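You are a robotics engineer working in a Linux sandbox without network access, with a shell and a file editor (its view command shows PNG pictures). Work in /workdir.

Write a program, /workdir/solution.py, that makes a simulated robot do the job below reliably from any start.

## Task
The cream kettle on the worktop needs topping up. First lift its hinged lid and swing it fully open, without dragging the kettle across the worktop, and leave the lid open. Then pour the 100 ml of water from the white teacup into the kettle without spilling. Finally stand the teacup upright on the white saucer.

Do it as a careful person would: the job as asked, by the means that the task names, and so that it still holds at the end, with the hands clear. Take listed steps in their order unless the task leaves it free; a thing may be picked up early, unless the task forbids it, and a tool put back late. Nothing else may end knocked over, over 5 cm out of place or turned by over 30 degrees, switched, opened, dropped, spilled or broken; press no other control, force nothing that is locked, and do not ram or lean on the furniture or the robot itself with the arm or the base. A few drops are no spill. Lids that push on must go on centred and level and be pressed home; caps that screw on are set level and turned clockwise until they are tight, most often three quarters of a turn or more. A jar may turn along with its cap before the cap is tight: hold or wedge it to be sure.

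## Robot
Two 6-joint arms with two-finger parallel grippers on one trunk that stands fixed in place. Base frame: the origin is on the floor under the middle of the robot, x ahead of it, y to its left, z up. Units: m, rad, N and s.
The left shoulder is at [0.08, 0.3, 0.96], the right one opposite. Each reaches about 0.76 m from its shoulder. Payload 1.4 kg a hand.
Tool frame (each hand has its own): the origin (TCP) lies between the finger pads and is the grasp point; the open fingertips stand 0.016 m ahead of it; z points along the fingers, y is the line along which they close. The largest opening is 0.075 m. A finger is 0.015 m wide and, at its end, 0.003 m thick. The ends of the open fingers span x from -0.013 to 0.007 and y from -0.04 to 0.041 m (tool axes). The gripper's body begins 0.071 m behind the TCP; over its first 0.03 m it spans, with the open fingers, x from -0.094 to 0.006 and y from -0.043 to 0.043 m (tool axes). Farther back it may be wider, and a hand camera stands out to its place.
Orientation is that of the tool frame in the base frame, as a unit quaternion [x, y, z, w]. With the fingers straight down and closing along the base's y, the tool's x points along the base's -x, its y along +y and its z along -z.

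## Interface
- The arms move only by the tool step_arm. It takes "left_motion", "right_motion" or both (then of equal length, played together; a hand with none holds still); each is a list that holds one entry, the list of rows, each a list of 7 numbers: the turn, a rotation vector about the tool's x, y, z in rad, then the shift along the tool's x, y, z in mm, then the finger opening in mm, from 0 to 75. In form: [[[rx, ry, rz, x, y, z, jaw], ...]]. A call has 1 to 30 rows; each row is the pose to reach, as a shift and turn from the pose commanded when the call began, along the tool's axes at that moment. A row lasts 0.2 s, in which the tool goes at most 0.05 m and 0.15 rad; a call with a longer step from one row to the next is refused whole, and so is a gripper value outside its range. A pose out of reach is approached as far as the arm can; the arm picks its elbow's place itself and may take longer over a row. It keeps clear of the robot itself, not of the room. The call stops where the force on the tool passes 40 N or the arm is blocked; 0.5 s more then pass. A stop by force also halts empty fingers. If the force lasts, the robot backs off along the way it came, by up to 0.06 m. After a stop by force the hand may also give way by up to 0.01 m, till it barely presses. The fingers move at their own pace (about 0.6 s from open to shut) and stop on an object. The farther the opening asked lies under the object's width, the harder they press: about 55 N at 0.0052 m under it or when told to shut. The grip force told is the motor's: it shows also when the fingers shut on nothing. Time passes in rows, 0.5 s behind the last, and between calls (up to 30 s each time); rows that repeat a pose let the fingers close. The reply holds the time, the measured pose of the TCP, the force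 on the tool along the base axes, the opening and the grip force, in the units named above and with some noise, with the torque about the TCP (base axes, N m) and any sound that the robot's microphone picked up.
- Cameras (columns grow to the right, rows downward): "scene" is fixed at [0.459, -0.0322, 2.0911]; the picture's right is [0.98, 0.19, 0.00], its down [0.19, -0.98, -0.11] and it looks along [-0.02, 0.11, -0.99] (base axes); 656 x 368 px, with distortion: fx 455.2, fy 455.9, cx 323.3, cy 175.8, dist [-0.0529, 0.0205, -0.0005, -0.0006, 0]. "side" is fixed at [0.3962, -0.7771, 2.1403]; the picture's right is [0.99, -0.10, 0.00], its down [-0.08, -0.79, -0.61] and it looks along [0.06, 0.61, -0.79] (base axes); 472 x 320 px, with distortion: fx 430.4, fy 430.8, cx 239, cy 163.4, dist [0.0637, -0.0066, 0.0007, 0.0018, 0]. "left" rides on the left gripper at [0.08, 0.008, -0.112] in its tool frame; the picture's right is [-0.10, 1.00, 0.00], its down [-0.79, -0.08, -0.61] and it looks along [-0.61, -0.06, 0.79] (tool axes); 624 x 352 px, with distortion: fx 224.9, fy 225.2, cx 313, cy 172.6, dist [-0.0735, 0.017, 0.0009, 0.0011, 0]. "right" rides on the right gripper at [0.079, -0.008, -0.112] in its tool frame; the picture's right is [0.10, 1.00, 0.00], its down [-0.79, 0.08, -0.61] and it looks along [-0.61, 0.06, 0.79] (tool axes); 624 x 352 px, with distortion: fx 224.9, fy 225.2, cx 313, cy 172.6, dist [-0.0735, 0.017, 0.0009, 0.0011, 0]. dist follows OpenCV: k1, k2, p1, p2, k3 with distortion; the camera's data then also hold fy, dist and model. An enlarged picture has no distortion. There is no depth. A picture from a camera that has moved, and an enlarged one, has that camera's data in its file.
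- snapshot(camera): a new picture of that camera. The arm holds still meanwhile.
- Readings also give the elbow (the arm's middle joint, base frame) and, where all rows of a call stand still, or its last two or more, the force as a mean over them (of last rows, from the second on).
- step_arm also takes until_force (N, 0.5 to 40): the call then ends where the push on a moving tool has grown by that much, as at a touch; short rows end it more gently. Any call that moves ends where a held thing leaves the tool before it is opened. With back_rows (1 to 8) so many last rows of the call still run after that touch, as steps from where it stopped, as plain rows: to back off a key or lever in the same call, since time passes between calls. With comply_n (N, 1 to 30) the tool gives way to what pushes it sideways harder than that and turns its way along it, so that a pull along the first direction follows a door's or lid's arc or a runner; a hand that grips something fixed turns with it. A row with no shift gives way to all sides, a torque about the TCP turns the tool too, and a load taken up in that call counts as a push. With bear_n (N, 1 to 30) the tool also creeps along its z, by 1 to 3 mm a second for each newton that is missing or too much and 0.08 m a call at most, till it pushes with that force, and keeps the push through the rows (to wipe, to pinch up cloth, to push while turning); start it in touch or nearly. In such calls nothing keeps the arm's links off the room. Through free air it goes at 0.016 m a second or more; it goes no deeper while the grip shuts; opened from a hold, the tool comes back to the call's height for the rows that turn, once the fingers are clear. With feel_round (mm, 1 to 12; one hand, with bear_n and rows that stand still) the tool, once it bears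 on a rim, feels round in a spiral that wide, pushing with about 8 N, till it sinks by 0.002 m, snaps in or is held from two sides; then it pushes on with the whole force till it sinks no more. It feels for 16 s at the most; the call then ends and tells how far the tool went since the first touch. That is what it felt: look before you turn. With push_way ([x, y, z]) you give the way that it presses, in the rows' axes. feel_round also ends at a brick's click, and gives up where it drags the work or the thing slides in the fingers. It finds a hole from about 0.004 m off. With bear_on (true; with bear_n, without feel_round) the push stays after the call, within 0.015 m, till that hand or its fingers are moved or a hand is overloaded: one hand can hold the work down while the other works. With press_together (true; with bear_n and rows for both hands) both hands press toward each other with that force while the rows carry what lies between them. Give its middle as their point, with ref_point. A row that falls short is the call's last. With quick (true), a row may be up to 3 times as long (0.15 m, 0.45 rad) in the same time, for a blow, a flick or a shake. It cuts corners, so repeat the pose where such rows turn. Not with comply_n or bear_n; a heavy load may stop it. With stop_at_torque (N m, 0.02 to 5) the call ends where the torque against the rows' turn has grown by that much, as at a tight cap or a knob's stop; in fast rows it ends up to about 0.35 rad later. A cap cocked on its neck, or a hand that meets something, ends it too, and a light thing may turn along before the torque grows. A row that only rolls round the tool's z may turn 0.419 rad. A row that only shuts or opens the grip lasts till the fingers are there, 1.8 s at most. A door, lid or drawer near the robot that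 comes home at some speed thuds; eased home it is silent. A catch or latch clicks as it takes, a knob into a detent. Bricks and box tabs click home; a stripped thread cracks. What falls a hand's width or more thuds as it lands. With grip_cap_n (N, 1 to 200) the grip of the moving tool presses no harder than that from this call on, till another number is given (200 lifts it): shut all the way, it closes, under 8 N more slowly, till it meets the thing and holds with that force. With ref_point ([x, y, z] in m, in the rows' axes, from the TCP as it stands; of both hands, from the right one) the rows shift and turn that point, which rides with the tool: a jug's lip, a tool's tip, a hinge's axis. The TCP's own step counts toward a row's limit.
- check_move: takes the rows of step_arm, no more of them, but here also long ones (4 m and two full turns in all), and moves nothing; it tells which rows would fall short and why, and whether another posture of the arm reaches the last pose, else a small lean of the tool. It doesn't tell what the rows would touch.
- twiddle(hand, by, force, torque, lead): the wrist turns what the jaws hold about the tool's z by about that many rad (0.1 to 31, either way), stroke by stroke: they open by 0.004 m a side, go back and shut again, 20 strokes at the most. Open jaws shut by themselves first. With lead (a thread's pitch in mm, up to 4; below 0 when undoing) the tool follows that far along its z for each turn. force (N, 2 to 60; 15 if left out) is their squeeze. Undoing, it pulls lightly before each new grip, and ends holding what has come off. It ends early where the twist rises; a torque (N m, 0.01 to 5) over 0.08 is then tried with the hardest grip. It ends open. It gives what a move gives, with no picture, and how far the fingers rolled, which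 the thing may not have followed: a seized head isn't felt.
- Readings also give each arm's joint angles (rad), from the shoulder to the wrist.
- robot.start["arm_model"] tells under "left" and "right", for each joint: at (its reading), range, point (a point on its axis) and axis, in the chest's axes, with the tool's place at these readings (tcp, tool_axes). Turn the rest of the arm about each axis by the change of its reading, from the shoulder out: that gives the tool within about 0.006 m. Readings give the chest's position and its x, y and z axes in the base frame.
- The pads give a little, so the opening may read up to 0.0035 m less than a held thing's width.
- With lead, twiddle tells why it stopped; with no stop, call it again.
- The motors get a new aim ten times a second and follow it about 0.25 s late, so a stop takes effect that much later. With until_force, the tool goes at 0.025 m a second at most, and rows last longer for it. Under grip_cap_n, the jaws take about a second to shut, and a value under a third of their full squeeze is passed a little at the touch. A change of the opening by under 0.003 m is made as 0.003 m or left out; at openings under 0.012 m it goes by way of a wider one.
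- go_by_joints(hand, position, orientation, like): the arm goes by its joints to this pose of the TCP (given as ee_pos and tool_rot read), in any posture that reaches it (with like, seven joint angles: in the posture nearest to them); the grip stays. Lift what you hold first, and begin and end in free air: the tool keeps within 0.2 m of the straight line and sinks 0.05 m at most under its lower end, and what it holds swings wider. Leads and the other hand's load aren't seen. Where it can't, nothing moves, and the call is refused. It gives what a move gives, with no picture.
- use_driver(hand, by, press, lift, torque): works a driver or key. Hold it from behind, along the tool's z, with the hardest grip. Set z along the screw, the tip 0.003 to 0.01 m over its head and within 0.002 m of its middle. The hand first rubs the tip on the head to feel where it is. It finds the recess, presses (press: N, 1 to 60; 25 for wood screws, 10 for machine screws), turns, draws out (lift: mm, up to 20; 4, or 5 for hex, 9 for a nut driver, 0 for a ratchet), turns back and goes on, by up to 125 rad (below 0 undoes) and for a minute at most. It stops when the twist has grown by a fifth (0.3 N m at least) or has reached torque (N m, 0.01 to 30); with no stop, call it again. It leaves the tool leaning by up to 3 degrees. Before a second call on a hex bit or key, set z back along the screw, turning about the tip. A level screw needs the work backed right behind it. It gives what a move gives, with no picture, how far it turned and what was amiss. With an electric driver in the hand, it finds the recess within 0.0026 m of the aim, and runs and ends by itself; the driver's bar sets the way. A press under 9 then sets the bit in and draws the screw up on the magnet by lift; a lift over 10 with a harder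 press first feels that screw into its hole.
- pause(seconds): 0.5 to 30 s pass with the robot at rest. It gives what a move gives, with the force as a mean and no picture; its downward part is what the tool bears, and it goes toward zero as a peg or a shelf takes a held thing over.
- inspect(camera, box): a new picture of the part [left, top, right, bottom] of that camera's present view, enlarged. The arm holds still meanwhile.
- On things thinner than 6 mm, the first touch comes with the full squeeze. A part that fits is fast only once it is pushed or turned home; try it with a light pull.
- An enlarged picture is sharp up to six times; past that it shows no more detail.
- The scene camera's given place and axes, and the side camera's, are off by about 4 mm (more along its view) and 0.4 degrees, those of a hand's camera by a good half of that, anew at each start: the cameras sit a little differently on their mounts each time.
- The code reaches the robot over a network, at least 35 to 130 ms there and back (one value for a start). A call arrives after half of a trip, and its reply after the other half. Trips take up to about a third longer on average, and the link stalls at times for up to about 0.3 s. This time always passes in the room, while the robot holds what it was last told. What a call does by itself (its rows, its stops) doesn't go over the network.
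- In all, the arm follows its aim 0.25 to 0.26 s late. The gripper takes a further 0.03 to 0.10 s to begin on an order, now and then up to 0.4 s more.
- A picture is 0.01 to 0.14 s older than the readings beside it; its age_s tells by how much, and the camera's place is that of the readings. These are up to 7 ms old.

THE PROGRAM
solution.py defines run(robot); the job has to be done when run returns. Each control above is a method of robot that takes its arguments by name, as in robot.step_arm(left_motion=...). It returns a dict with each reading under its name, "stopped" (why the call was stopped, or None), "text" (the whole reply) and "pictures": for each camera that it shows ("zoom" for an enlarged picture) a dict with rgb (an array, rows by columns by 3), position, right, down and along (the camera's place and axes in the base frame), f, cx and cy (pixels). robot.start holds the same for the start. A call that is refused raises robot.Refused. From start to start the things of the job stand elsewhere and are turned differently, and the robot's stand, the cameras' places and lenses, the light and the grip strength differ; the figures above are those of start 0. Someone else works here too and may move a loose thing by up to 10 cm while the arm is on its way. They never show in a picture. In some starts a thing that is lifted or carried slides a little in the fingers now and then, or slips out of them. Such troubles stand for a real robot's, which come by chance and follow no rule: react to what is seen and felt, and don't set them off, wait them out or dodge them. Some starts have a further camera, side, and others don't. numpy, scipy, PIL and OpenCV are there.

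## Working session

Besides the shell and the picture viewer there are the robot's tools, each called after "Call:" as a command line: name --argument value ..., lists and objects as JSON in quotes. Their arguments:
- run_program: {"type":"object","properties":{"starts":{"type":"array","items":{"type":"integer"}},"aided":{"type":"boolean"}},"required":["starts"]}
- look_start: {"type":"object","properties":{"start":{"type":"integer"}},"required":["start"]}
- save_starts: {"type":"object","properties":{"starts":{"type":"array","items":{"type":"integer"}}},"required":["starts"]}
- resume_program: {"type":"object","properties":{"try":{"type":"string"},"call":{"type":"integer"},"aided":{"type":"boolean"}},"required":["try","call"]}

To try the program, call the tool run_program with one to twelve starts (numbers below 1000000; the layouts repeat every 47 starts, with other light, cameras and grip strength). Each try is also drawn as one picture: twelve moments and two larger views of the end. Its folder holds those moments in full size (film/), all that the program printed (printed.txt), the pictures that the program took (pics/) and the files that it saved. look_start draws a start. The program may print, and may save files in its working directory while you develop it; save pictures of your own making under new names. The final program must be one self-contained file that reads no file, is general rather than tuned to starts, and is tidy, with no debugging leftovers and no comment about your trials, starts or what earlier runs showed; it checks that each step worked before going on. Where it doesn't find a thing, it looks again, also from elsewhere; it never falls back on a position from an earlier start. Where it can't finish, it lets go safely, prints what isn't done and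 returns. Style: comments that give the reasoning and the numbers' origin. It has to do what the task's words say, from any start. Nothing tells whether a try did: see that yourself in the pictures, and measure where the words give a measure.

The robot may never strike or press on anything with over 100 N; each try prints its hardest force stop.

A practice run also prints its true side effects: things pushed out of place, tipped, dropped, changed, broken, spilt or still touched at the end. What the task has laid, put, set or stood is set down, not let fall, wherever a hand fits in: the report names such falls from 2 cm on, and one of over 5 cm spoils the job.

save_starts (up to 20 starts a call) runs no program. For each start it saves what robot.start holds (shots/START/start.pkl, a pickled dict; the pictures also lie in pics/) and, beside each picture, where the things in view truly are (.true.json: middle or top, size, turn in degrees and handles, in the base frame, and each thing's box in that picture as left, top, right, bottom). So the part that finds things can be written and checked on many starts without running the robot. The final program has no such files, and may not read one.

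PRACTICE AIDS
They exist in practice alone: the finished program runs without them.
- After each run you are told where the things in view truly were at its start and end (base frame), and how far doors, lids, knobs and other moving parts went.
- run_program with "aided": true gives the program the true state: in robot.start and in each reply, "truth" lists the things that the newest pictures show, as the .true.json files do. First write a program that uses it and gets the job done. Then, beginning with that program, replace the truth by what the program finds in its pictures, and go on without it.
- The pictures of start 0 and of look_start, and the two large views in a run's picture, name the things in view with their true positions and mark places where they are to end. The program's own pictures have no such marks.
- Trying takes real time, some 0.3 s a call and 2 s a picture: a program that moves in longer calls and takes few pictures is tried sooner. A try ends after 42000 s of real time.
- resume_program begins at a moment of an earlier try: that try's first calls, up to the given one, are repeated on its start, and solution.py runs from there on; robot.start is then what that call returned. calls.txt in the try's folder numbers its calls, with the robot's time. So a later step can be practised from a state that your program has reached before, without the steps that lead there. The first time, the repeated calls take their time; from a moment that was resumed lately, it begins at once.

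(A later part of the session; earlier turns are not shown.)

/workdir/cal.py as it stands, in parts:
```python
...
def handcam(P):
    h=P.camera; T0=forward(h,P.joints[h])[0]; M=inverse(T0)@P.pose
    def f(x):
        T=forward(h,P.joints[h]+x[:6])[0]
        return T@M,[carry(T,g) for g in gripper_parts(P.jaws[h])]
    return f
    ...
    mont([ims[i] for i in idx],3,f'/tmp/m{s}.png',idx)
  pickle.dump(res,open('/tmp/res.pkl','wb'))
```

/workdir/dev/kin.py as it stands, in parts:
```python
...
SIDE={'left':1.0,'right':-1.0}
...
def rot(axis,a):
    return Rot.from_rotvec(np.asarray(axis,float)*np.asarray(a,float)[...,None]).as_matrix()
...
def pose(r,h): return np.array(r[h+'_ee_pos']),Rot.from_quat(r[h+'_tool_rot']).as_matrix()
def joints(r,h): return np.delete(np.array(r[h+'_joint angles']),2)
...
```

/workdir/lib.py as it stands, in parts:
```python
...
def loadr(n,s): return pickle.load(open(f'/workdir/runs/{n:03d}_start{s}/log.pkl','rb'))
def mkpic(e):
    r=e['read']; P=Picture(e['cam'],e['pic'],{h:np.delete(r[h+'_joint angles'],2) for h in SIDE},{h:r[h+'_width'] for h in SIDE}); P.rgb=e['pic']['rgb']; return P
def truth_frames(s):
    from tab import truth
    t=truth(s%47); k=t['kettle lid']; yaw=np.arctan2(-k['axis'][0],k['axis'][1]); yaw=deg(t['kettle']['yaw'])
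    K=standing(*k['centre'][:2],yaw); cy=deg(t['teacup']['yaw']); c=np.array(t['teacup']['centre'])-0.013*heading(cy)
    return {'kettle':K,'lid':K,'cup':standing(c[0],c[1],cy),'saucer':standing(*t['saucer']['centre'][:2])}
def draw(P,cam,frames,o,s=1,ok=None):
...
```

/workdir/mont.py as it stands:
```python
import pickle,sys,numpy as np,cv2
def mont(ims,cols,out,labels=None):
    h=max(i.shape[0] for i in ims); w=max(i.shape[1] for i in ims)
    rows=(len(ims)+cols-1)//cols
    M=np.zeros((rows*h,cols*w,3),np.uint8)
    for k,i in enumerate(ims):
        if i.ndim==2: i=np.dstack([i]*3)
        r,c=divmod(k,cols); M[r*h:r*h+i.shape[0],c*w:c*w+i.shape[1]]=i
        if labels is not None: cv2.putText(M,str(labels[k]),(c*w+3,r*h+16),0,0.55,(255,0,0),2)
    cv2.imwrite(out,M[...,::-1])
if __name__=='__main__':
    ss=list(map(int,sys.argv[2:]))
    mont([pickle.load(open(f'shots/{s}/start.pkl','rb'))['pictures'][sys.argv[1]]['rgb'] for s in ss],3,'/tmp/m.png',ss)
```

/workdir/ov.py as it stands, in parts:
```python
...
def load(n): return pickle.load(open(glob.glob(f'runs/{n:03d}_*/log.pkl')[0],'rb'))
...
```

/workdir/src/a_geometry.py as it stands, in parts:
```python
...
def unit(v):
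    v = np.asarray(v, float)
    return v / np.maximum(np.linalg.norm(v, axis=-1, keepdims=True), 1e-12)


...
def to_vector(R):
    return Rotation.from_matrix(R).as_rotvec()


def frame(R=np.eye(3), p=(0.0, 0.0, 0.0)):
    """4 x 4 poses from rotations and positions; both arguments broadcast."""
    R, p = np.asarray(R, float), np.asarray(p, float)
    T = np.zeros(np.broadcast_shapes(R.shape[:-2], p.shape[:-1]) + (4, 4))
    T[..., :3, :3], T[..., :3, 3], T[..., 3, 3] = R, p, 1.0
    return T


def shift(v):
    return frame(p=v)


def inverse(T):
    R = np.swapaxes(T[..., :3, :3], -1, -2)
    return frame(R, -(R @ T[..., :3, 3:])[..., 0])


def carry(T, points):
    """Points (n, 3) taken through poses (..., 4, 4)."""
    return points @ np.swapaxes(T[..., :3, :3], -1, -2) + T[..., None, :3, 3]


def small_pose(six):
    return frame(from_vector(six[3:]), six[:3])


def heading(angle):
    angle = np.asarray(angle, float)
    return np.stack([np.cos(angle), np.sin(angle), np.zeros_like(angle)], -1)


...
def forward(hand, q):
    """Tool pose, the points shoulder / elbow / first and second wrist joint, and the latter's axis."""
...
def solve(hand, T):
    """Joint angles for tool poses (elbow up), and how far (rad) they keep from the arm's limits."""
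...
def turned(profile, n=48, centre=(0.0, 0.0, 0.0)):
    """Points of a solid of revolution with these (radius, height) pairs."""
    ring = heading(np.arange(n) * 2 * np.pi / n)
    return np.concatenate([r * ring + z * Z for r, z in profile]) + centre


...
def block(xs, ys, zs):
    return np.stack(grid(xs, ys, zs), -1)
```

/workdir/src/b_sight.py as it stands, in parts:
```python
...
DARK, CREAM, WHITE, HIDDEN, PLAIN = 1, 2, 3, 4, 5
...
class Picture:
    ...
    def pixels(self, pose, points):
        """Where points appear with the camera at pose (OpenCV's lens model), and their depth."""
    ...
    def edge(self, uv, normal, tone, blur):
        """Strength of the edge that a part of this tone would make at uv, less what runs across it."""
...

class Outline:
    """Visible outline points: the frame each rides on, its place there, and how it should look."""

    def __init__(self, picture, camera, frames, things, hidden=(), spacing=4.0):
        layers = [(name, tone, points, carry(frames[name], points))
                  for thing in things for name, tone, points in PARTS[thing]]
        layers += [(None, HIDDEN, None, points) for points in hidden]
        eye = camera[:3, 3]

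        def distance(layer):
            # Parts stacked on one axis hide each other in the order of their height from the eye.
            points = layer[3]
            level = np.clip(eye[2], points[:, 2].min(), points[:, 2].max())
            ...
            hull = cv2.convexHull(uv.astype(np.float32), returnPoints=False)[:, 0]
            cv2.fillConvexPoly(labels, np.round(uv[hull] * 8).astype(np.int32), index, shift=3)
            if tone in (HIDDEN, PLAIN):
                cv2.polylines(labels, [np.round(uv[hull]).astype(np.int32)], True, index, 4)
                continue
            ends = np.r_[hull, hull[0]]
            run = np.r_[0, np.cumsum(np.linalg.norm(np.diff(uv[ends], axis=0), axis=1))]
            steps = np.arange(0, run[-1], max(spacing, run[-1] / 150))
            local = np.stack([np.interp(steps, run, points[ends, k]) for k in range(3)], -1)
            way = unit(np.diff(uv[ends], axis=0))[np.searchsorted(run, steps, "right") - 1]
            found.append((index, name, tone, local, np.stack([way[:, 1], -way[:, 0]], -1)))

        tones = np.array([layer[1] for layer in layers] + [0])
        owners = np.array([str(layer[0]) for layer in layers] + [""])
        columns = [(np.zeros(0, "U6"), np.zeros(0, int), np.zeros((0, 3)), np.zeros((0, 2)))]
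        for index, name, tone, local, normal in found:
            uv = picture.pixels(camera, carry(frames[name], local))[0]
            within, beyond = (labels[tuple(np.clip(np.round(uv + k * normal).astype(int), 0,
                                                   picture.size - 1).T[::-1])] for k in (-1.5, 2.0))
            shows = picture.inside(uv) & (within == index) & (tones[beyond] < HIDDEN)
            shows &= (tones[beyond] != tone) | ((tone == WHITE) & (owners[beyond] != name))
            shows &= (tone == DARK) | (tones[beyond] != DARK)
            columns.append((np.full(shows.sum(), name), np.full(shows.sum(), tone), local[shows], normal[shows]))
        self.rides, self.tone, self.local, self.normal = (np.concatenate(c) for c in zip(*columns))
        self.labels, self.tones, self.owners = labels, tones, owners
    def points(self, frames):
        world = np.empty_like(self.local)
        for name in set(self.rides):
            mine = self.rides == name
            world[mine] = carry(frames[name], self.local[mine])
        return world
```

View /tmp/m10.png

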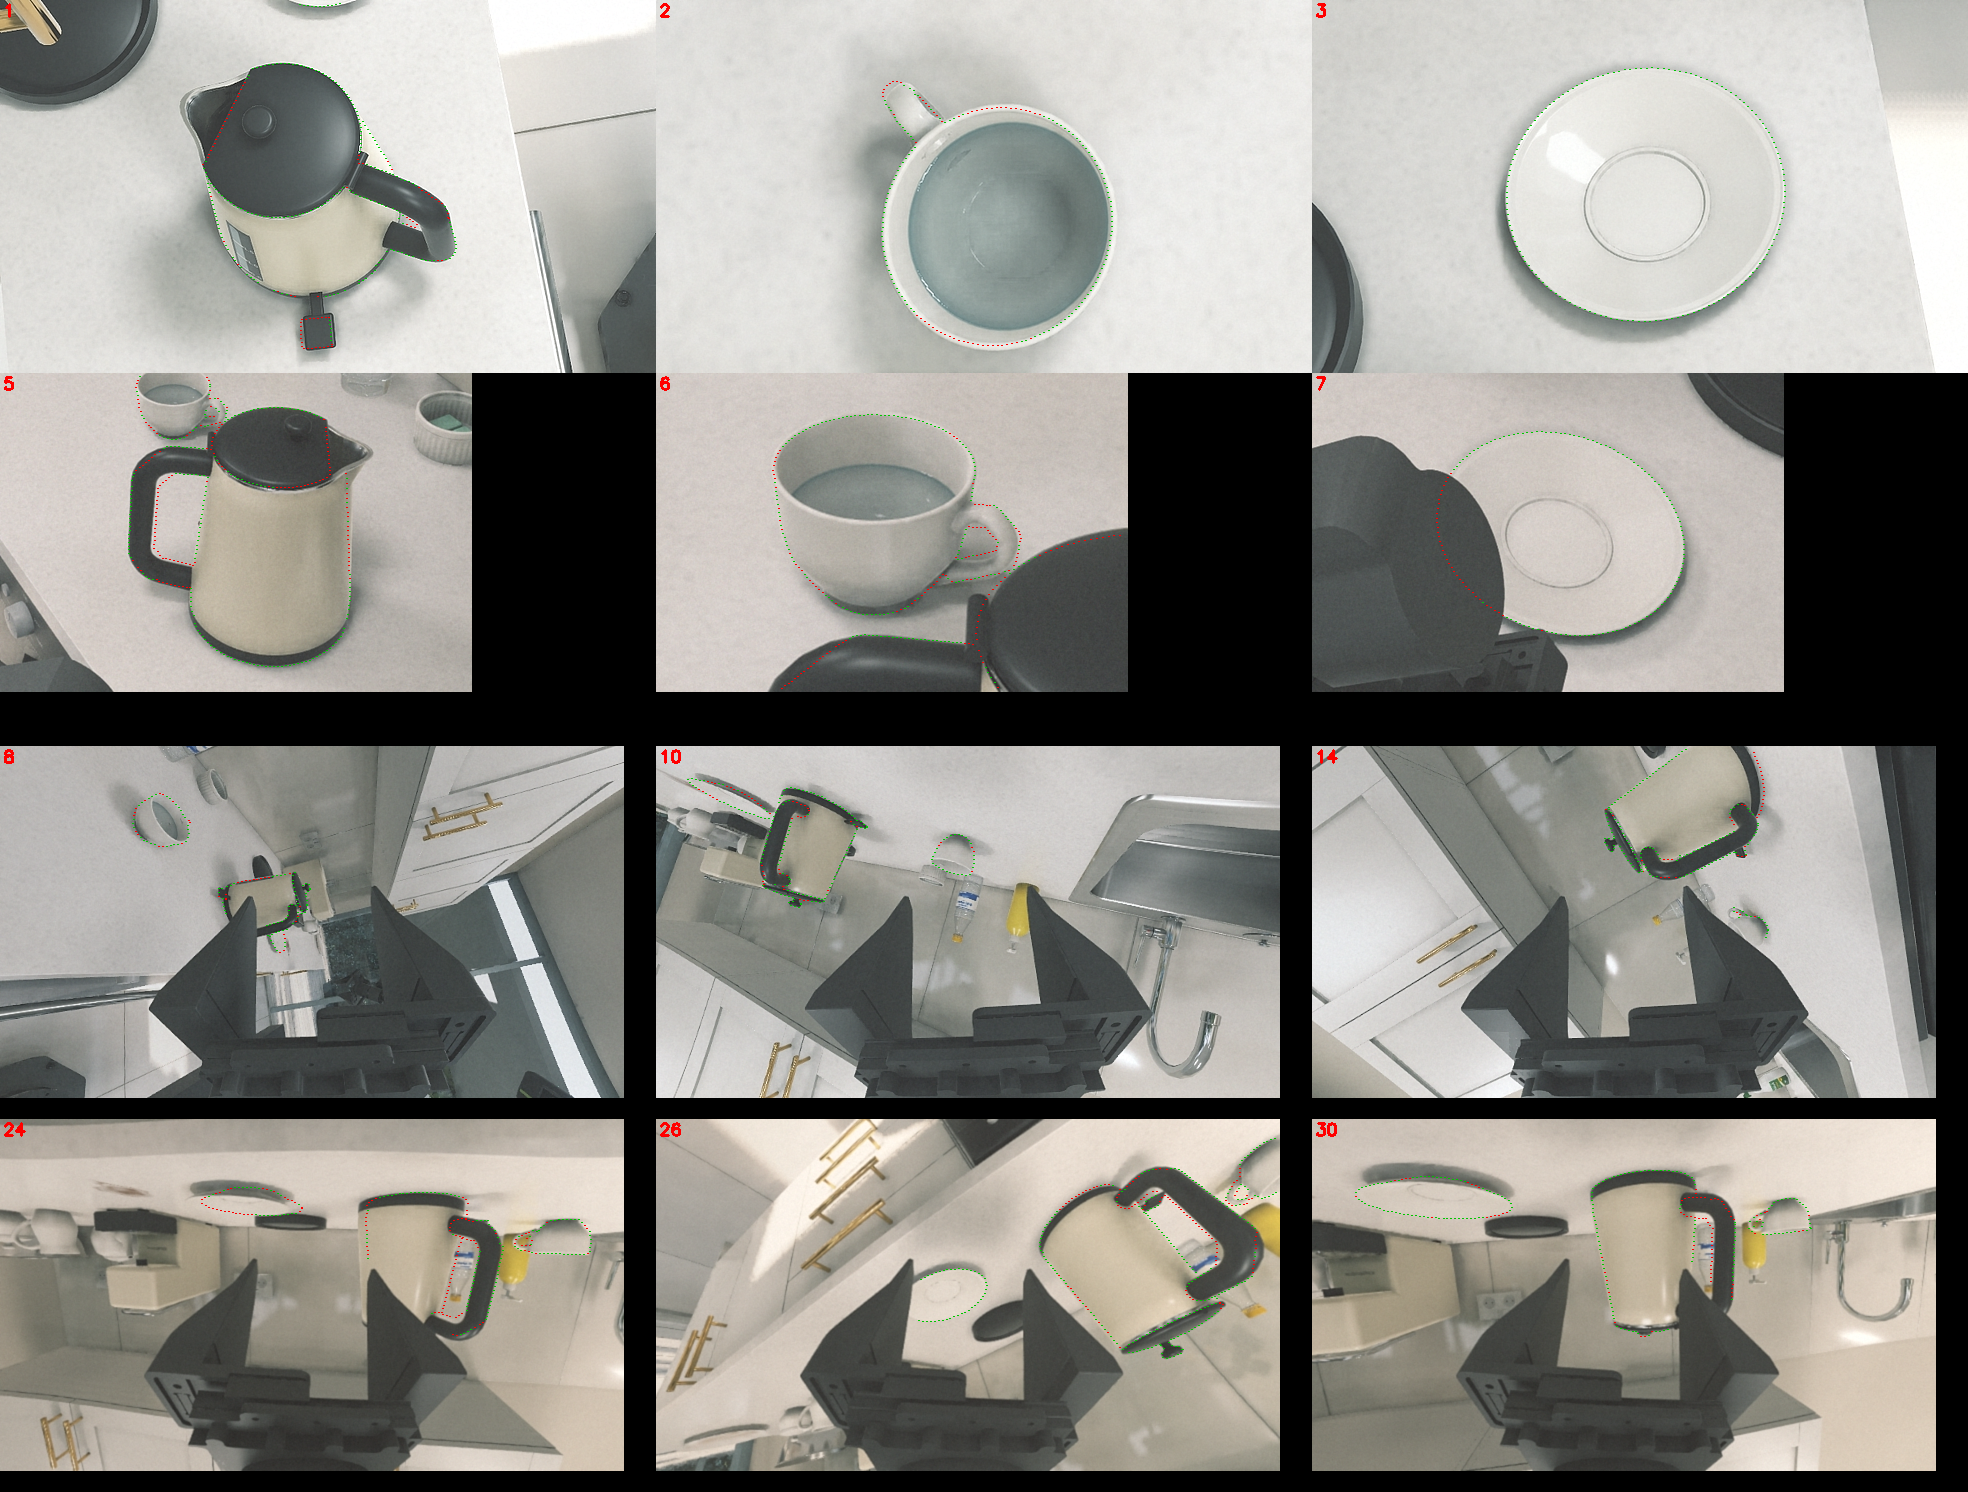

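```bash
cd /workdir; cat > shape.py <<'E'
import lib
from lib import *
from cal import handcam
src=open('src/b_sight.py').read(); src=src[src.index('class Outline'):]
src=src.replace('carry(frames[name], points))','carry(frames[name], points[:,:3]))').replace('for k in range(3)','for k in range(points.shape[1])').replace('carry(frames[name], local)','carry(frames[name], local[:,:3])').replace('np.zeros((0, 3))','np.zeros((0, 3+3*NS))').replace('world = np.empty_like(self.local)','world = np.empty((len(self.local),3))').replace('self.local[mine])','self.local[mine,:3])')
S=dict(f0=.076,f1=.078,fz=.012,b0=.077,b1=.0765,b2=.068,b3=.058,lr=.0585,lz0=.1965,lz=.199,d1=.2025,d2=.2055,d3=.2077,kx=-.016,kz=.222,kr=.0115,kh=.0045,hr=.0095,hw=.012,
  pr=.112,pa=-.0615,pz=.022,ph=.012,c0=.0205,c1=.030,c2=.037,c3=.0405,c4=.042,c5=.043,cz=.061,chr=.0035,chw=.0055,sr=.075,sz=.019)
H=np.array([[0.062,0.179],[0.095,0.181],[0.112,0.173],[0.121,0.155],[0.127,0.075],[0.123,0.06],[0.112,0.05],[0.08,0.042]]); CH=np.array([[0.044,0.052],[0.056,0.055],[0.065,0.047],[0.063,0.035],[0.052,0.025],[0.036,0.018]])
for i,p in enumerate(H): S[f'hx{i}'],S[f'hz{i}']=p
for i,p in enumerate(CH): S[f'cx{i}'],S[f'cz{i}']=p
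names=list(S); NS=len(names); s0=np.array([S[n] for n in names])
def rod2(a,b,r,w):
    ball=turned([(np.cos(e),np.sin(e)) for e in deg([-90,-60,-30,0,30,60,90])],12)*[r,w,r]; return np.concatenate([a+ball,b+ball])
def parts(v):
    s=dict(zip(names,v)); g=type('g',(),s)
    dome=turned([(g.lr-.001,g.lz0),(g.lr,g.lz),(.052,g.d1),(.04,g.d2),(.022,g.d3),(0,g.d3+.0008)]); cut=dome[:,0]<LID_FRONT; dome[cut,2]=np.minimum(dome[cut,2],.2005); dome[cut,0]=LID_FRONT
    K=np.array([g.kx,0,g.kz]); a=g.pa*1000
    k=[('kettle',DARK,turned([(g.f0,0),(g.f1,g.fz)])),('kettle',CREAM,turned([(g.b0,g.fz),(g.b1,.03),(g.b2,.11),(g.b3,.196)])),PARTS0['kettle'][2],
       ('kettle',DARK,block((-g.ph,g.ph),(-g.ph,g.ph),(-.002,.002))@rot(Z,deg(-a))+g.pr*heading(deg(a))+g.pz*Z),('lid',DARK,dome),
       ('lid',DARK,turned([(g.kr-.0025,-g.kh),(g.kr,-.002),(g.kr,.002),(g.kr-.0025,g.kh)],24,K)),('lid',DARK,turned([(.005,-.014),(.005,-g.kh)],12,K))]
    h=np.array([[s[f'hx{i}'],0,s[f'hz{i}']] for i in range(len(H))]); k+=[('kettle',DARK,rod2(a,b,g.hr,g.hw)) for a,b in zip(h,h[1:])]
    h=np.array([[s[f'cx{i}'],0,s[f'cz{i}']] for i in range(len(CH))])
    c=[('cup',WHITE,turned([(g.c0,0),(g.c1,.010),(g.c2,.019),(g.c3,.029),(g.c4,.043),(g.c5,g.cz)]))]+[('cup',WHITE,rod2(a,b,g.chr,g.chw)) for a,b in zip(h,h[1:])]
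    return dict(kettle=k,cup=c,saucer=[('saucer',WHITE,turned([(.04,0),(g.sr,g.sz-.001),(g.sr,g.sz)],64))])
PARTS0=PARTS
exec(src)
def setparts(v):
    global PARTS
    b=parts(v); D=[parts(v+1e-5*e) for e in np.eye(NS)]
    PARTS={t:[(n,to,np.concatenate([p]+[(d[t][i][2]-p)/1e-5 for d in D],1)) for i,(n,to,p) in enumerate(b[t])] for t in b}
res=pickle.load(open('/tmp/res.pkl','rb')); items=[]
for s in (1,10):
    for i,e in enumerate(loadr(6,s)):
        if (s,i) in((1,34),(10,24),(1,0),(1,4),(10,0),(10,4)): continue
        P=mkpic(e); camf=handcam(P) if P.camera in SIDE else (lambda x,P=P:(P.pose@small_pose(x),[]))
        items.append(dict(s=s,i=i,P=P,camf=camf,x=res[s,i].copy()))
v=s0.copy(); ob={s:np.zeros(9) for s in(1,10)}; TF={s:truth_frames(s) for s in(1,10)}
def frames(s,o):
    F=TF[s]; f=lambda T,d:shift([d[0],d[1],0])@T@frame(rot(Z,d[2])); K=f(F['kettle'],o[:3]); return dict(kettle=K,lid=K,cup=f(F['cup'],o[3:6]),saucer=f(F['saucer'],o[6:]))
for it in range(7):
    setparts(v); n=NS+18; A=np.zeros((n,n)); b=np.zeros(n); back=[]; tot=[]
    for I in items:
        P=I['P']; x=I['x']; s=I['s']; F=frames(s,ob[s]); cam,hid=I['camf'](x); o=Outline(P,cam,F,['kettle','cup','saucer'],hid,3); W=o.points(F); uv,dep=P.pixels(cam,W)
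        nd=lambda u:((u-uv)*o.normal).sum(1)/1e-5
        Jc=np.stack([nd(P.pixels(I['camf'](x+1e-5*e)[0],W)[0]) for e in np.eye(6)],-1); Jg=np.zeros((len(W),n))
        Jw=np.stack([nd(P.pixels(cam,W+1e-5*e)[0]) for e in np.eye(3)],-1); Rm=np.array([F[r][:3,:3] for r in o.rides])
        Jg[:,:NS]=np.einsum('pi,pij,psj->ps',Jw,Rm,o.local[:,3:].reshape(len(W),NS,3)); k0=NS+(0 if s==1 else 9)
        Jg[:,k0:k0+9]=np.stack([nd(P.pixels(cam,o.points(frames(s,ob[s]+1e-5*e)))[0]) for e in np.eye(9)],-1)
        ppm=np.median(P.focal[0]/dep)/1000; w=max(2.5,(2.5 if it<3 else 1.3)*ppm); t=np.arange(-w,w+.01,.2)
        E=P.edge(uv[:,None]+t[:,None]*o.normal[:,None],o.normal[:,None],o.tone[:,None],0.8); k=E.argmax(1); ok=(k>0)&(k<len(t)-1)&(E.max(1)>1.5); r=t[k]
        sg=max(.5,.5*ppm)*(2 if it<3 else 1); wt=ok/(1+(r/sg)**2)/sg**2/4; tot.append(np.median(np.abs(r[ok])))
        Hc=Jc.T@(wt[:,None]*Jc); Pc=np.diag(1/np.array([.05]*6 if P.camera in SIDE else [.004,.004,.006,.007,.007,.007])**2); B=Jg.T@(wt[:,None]*Jc); gc=Jc.T@(wt*r)-Pc@x; Hi=np.linalg.inv(Hc+Pc)
        A+=Jg.T@(wt[:,None]*Jg)-B@Hi@B.T; b+=Jg.T@(wt*r)-B@Hi@gc; back.append((Hi,B,gc)); I['H']=Hc+Pc; I['im']=draw(P,cam,F,o,1,ok)
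    sg=np.r_[np.full(NS,.0015),[.0005,.0005,.006]*6]
    for nm,z in (('kx',.0004),('kz',.0004),('c5',.0003),('sr',.0003),('f1',.0003),('cz',.0004),('sz',.0006)): sg[names.index(nm)]=z
    cur=np.r_[v-s0,ob[1],ob[10]]; d=np.linalg.solve(A+np.diag(1/sg**2),b-cur/sg**2); v=v+d[:NS]; ob[1]+=d[NS:NS+9]; ob[10]+=d[NS+9:]
    for I,(Hi,B,gc) in zip(items,back): I['x']=I['x']+Hi@(gc-B.T@d)
    print(it,np.mean(tot))
print(' '.join('%s=%.1f'%(a,1000*b) for a,b in zip(names,v))); print({s:np.round(ob[s]*1000,1) for s in ob})
pickle.dump([dict(s=I['s'],i=I['i'],h=I['P'].camera,q=I['P'].joints[I['P'].camera],x=I['x'],H=I['H']) for I in items if I['P'].camera in SIDE],open('/tmp/poses.pkl','wb'))
E
time python3 shape.py
cat > errm.py <<'E'
from lib import *
from scipy.optimize import least_squares
D=pickle.load(open('/tmp/poses.pkl','rb'))
def torque(h,q):
    T,J,_=forward(h,q); out=unit((J[0]-ARM_FOOT*[1,SIDE[h],1])); pts=[(J[0]+J[1])/2,(J[1]+J[2])/2,J[3],carry(T,np.array([[-.044,0,-.08]]))[0]]; m=[1.2,1.0,.7,.7]
    f=lambda j,k:sum(mm*9.81*((p-J[j])@out) for p,mm in list(zip(pts,m))[k:]); return np.array([0,f(0,0),f(1,1),f(2,2),0,0])
for s in (1,10):
  for h in SIDE:
    d=[e for e in D if e['s']==s and e['h']==h]
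    for name,use in (('joints',[0]),('+tool',[0,1]),('+tool+base',[0,1,2]),('+tool+sag',[0,1,3]),('all',[0,1,2,3]),('tool+base',[1,2])):
        def model(p,e):
            p=p.reshape(4,6)*np.isin(range(4),use)[:,None]; B=shift(ARM_FOOT*[1,SIDE[h],1])
            return B@small_pose(p[2])@inverse(B)@forward(h,e['q']+p[0]+p[3]*torque(h,e['q'])/5)[0]@small_pose(p[1])
        def f(p):
            o=[]
            for e in d:
                T=model(p,e); T0=forward(h,e['q']+e['x'])[0]; dd=np.r_[T[:3,3]-T0[:3,3],to_vector(T[:3,:3]@T0[:3,:3].T)]
                if 'L' not in e:
                    J=np.stack([(lambda T:np.r_[T[:3,3]-T0[:3,3],to_vector(T[:3,:3]@T0[:3,:3].T)]/1e-5)(forward(h,e['q']+e['x']+1e-5*k)[0]) for k in np.eye(6)],1)
                    e['L']=np.linalg.cholesky(np.linalg.inv(J@np.linalg.inv(e['H'])@J.T+np.diag([.0005]*3+[.002]*3)**2)).T
                o.append(e['L']@dd); e['dd']=dd
            return np.r_[np.concatenate(o),p/.04]
        r=least_squares(f,np.zeros(24),loss='soft_l1'); f(r.x); dd=np.array([e['dd'] for e in d]); p=r.x.reshape(4,6)
        print(s,h[0],name,'cost %.0f'%r.cost,'mm %.1f deg %.2f'%(1000*np.sqrt((dd[:,:3]**2).sum(1).mean()),np.degrees(np.sqrt((dd[:,3:]**2).sum(1).mean()))), *([np.round(np.degrees(p[0]),1),np.round(np.r_[p[1,:3]*1000,np.degrees(p[1,3:])],1),np.round(np.r_[p[2,:3]*1000,np.degrees(p[2,3:])],1),np.round(np.degrees(p[3,1:4]),1)] if name=='all' else []))
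E
python3 errm.py
```

```text
0 0.597351292274613
1 0.43947318152270826
2 0.39915067491165224
3 0.36594450383427374
4 0.3526756849865477
5 0.3507571237437722
6 0.34005754165014945
f0=77.6 f1=78.2 fz=13.4 b0=77.6 b1=77.1 b2=68.7 b3=59.1 lr=59.0 lz0=194.8 lz=199.4 d1=202.2 d2=204.1 d3=205.9 kx=-14.5 kz=220.6 kr=11.7 kh=4.2 hr=11.2 hw=11.4 pr=112.5 pa=-60.2 pz=20.7 ph=12.7 c0=22.0 c1=27.7 c2=34.4 c3=39.2 c4=41.2 c5=42.5 cz=61.6 chr=3.5 chw=5.6 sr=74.7 sz=17.8 hx0=63.3 hz0=176.7 hx1=96.3 hz1=180.0 hx2=112.8 hz2=173.0 hx3=121.3 hz3=158.7 hx4=126.7 hz4=72.2 hx5=123.5 hz5=57.5 hx6=112.3 hz6=45.7 hx7=80.6 hz7=35.9 cx0=43.8 cz0=53.2 cx1=55.0 cz1=54.9 cx2=64.1 cz2=46.0 cx3=62.9 cz3=34.2 cx4=53.9 cz4=25.8 cx5=35.2 cz5=18.4
{1: array([-1. , -0.7,  0.6,  0.4,  0.9,  3. ,  0.9,  0.1,  0. ]), 10: array([ 1.5, -0.3, -0.4, -0.3,  0.2, -3.5, -0.9, -0. ,  0. ])}
1 l joints cost 92 mm 3.8 deg 0.53
1 l +tool cost 76 mm 3.2 deg 0.45
1 l +tool+base cost 39 mm 2.4 deg 0.43
1 l +tool+sag cost 68 mm 3.2 deg 0.44
1 l all cost 38 mm 2.3 deg 0.43 [ 0.3  0.4 -0.5  2.3  2.  -0.8] [ 1.9  4.6 -4.8  0.2 -0.1  0.8] [10.7 -3.6 -4.5  0.5 -1.  -0.3] [0.1 0.3 0.5]
1 l tool+base cost 196 mm 5.5 deg 1.26
1 r joints cost 151 mm 5.4 deg 0.54
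1 r +tool cost 63 mm 3.2 deg 0.51
1 r +tool+base cost 51 mm 2.9 deg 0.35
1 r +tool+sag cost 60 mm 3.1 deg 0.50
1 r all cost 45 mm 2.5 deg 0.36 [-0.4  0.3 -2.   1.7 -0.8  3. ] [ 1.6  1.5 -9.4 -0.2 -0.1  3. ] [ 3.8 -2.  -7.1 -0.3 -1.  -0.4] [ 0.2  1.6 -2.1]
1 r tool+base cost 115 mm 4.2 deg 0.63
10 l joints cost 225 mm 8.9 deg 0.64
10 l +tool cost 99 mm 6.2 deg 0.66
10 l +tool+base cost 33 mm 2.0 deg 0.36
10 l +tool+sag cost 84 mm 5.4 deg 0.76
10 l all cost 29 mm 1.8 deg 0.36 [-0.4  0.  -3.  -1.7 -2.4 -0.5] [-3.   0.3  5.8 -0.3  0.   0.5] [-18.    5.2  -0.6   0.6   0.    0.4] [ 0.3  1.6 -0.5]
10 l tool+base cost 356 mm 10.3 deg 2.35
10 r joints cost 223 mm 7.4 deg 0.32
10 r +tool cost 117 mm 4.1 deg 0.34
10 r +tool+base cost 43 mm 1.4 deg 0.30
10 r +tool+sag cost 93 mm 3.1 deg 0.44
10 r all cost 40 mm 1.3 deg 0.28 [ 0.2  0.1 -2.6  6.5  1.1 -0.8] [ 0.5 -0.9  0.   0.  -0.1 -0.8] [ 18.3   2.2 -10.7  -0.3   0.1   0.2] [-0.1  1.4 -0.3]
10 r tool+base cost 417 mm 10.4 deg 1.70
real	0m15.736s
user	0m29.891s
sys	0m0.629s
```

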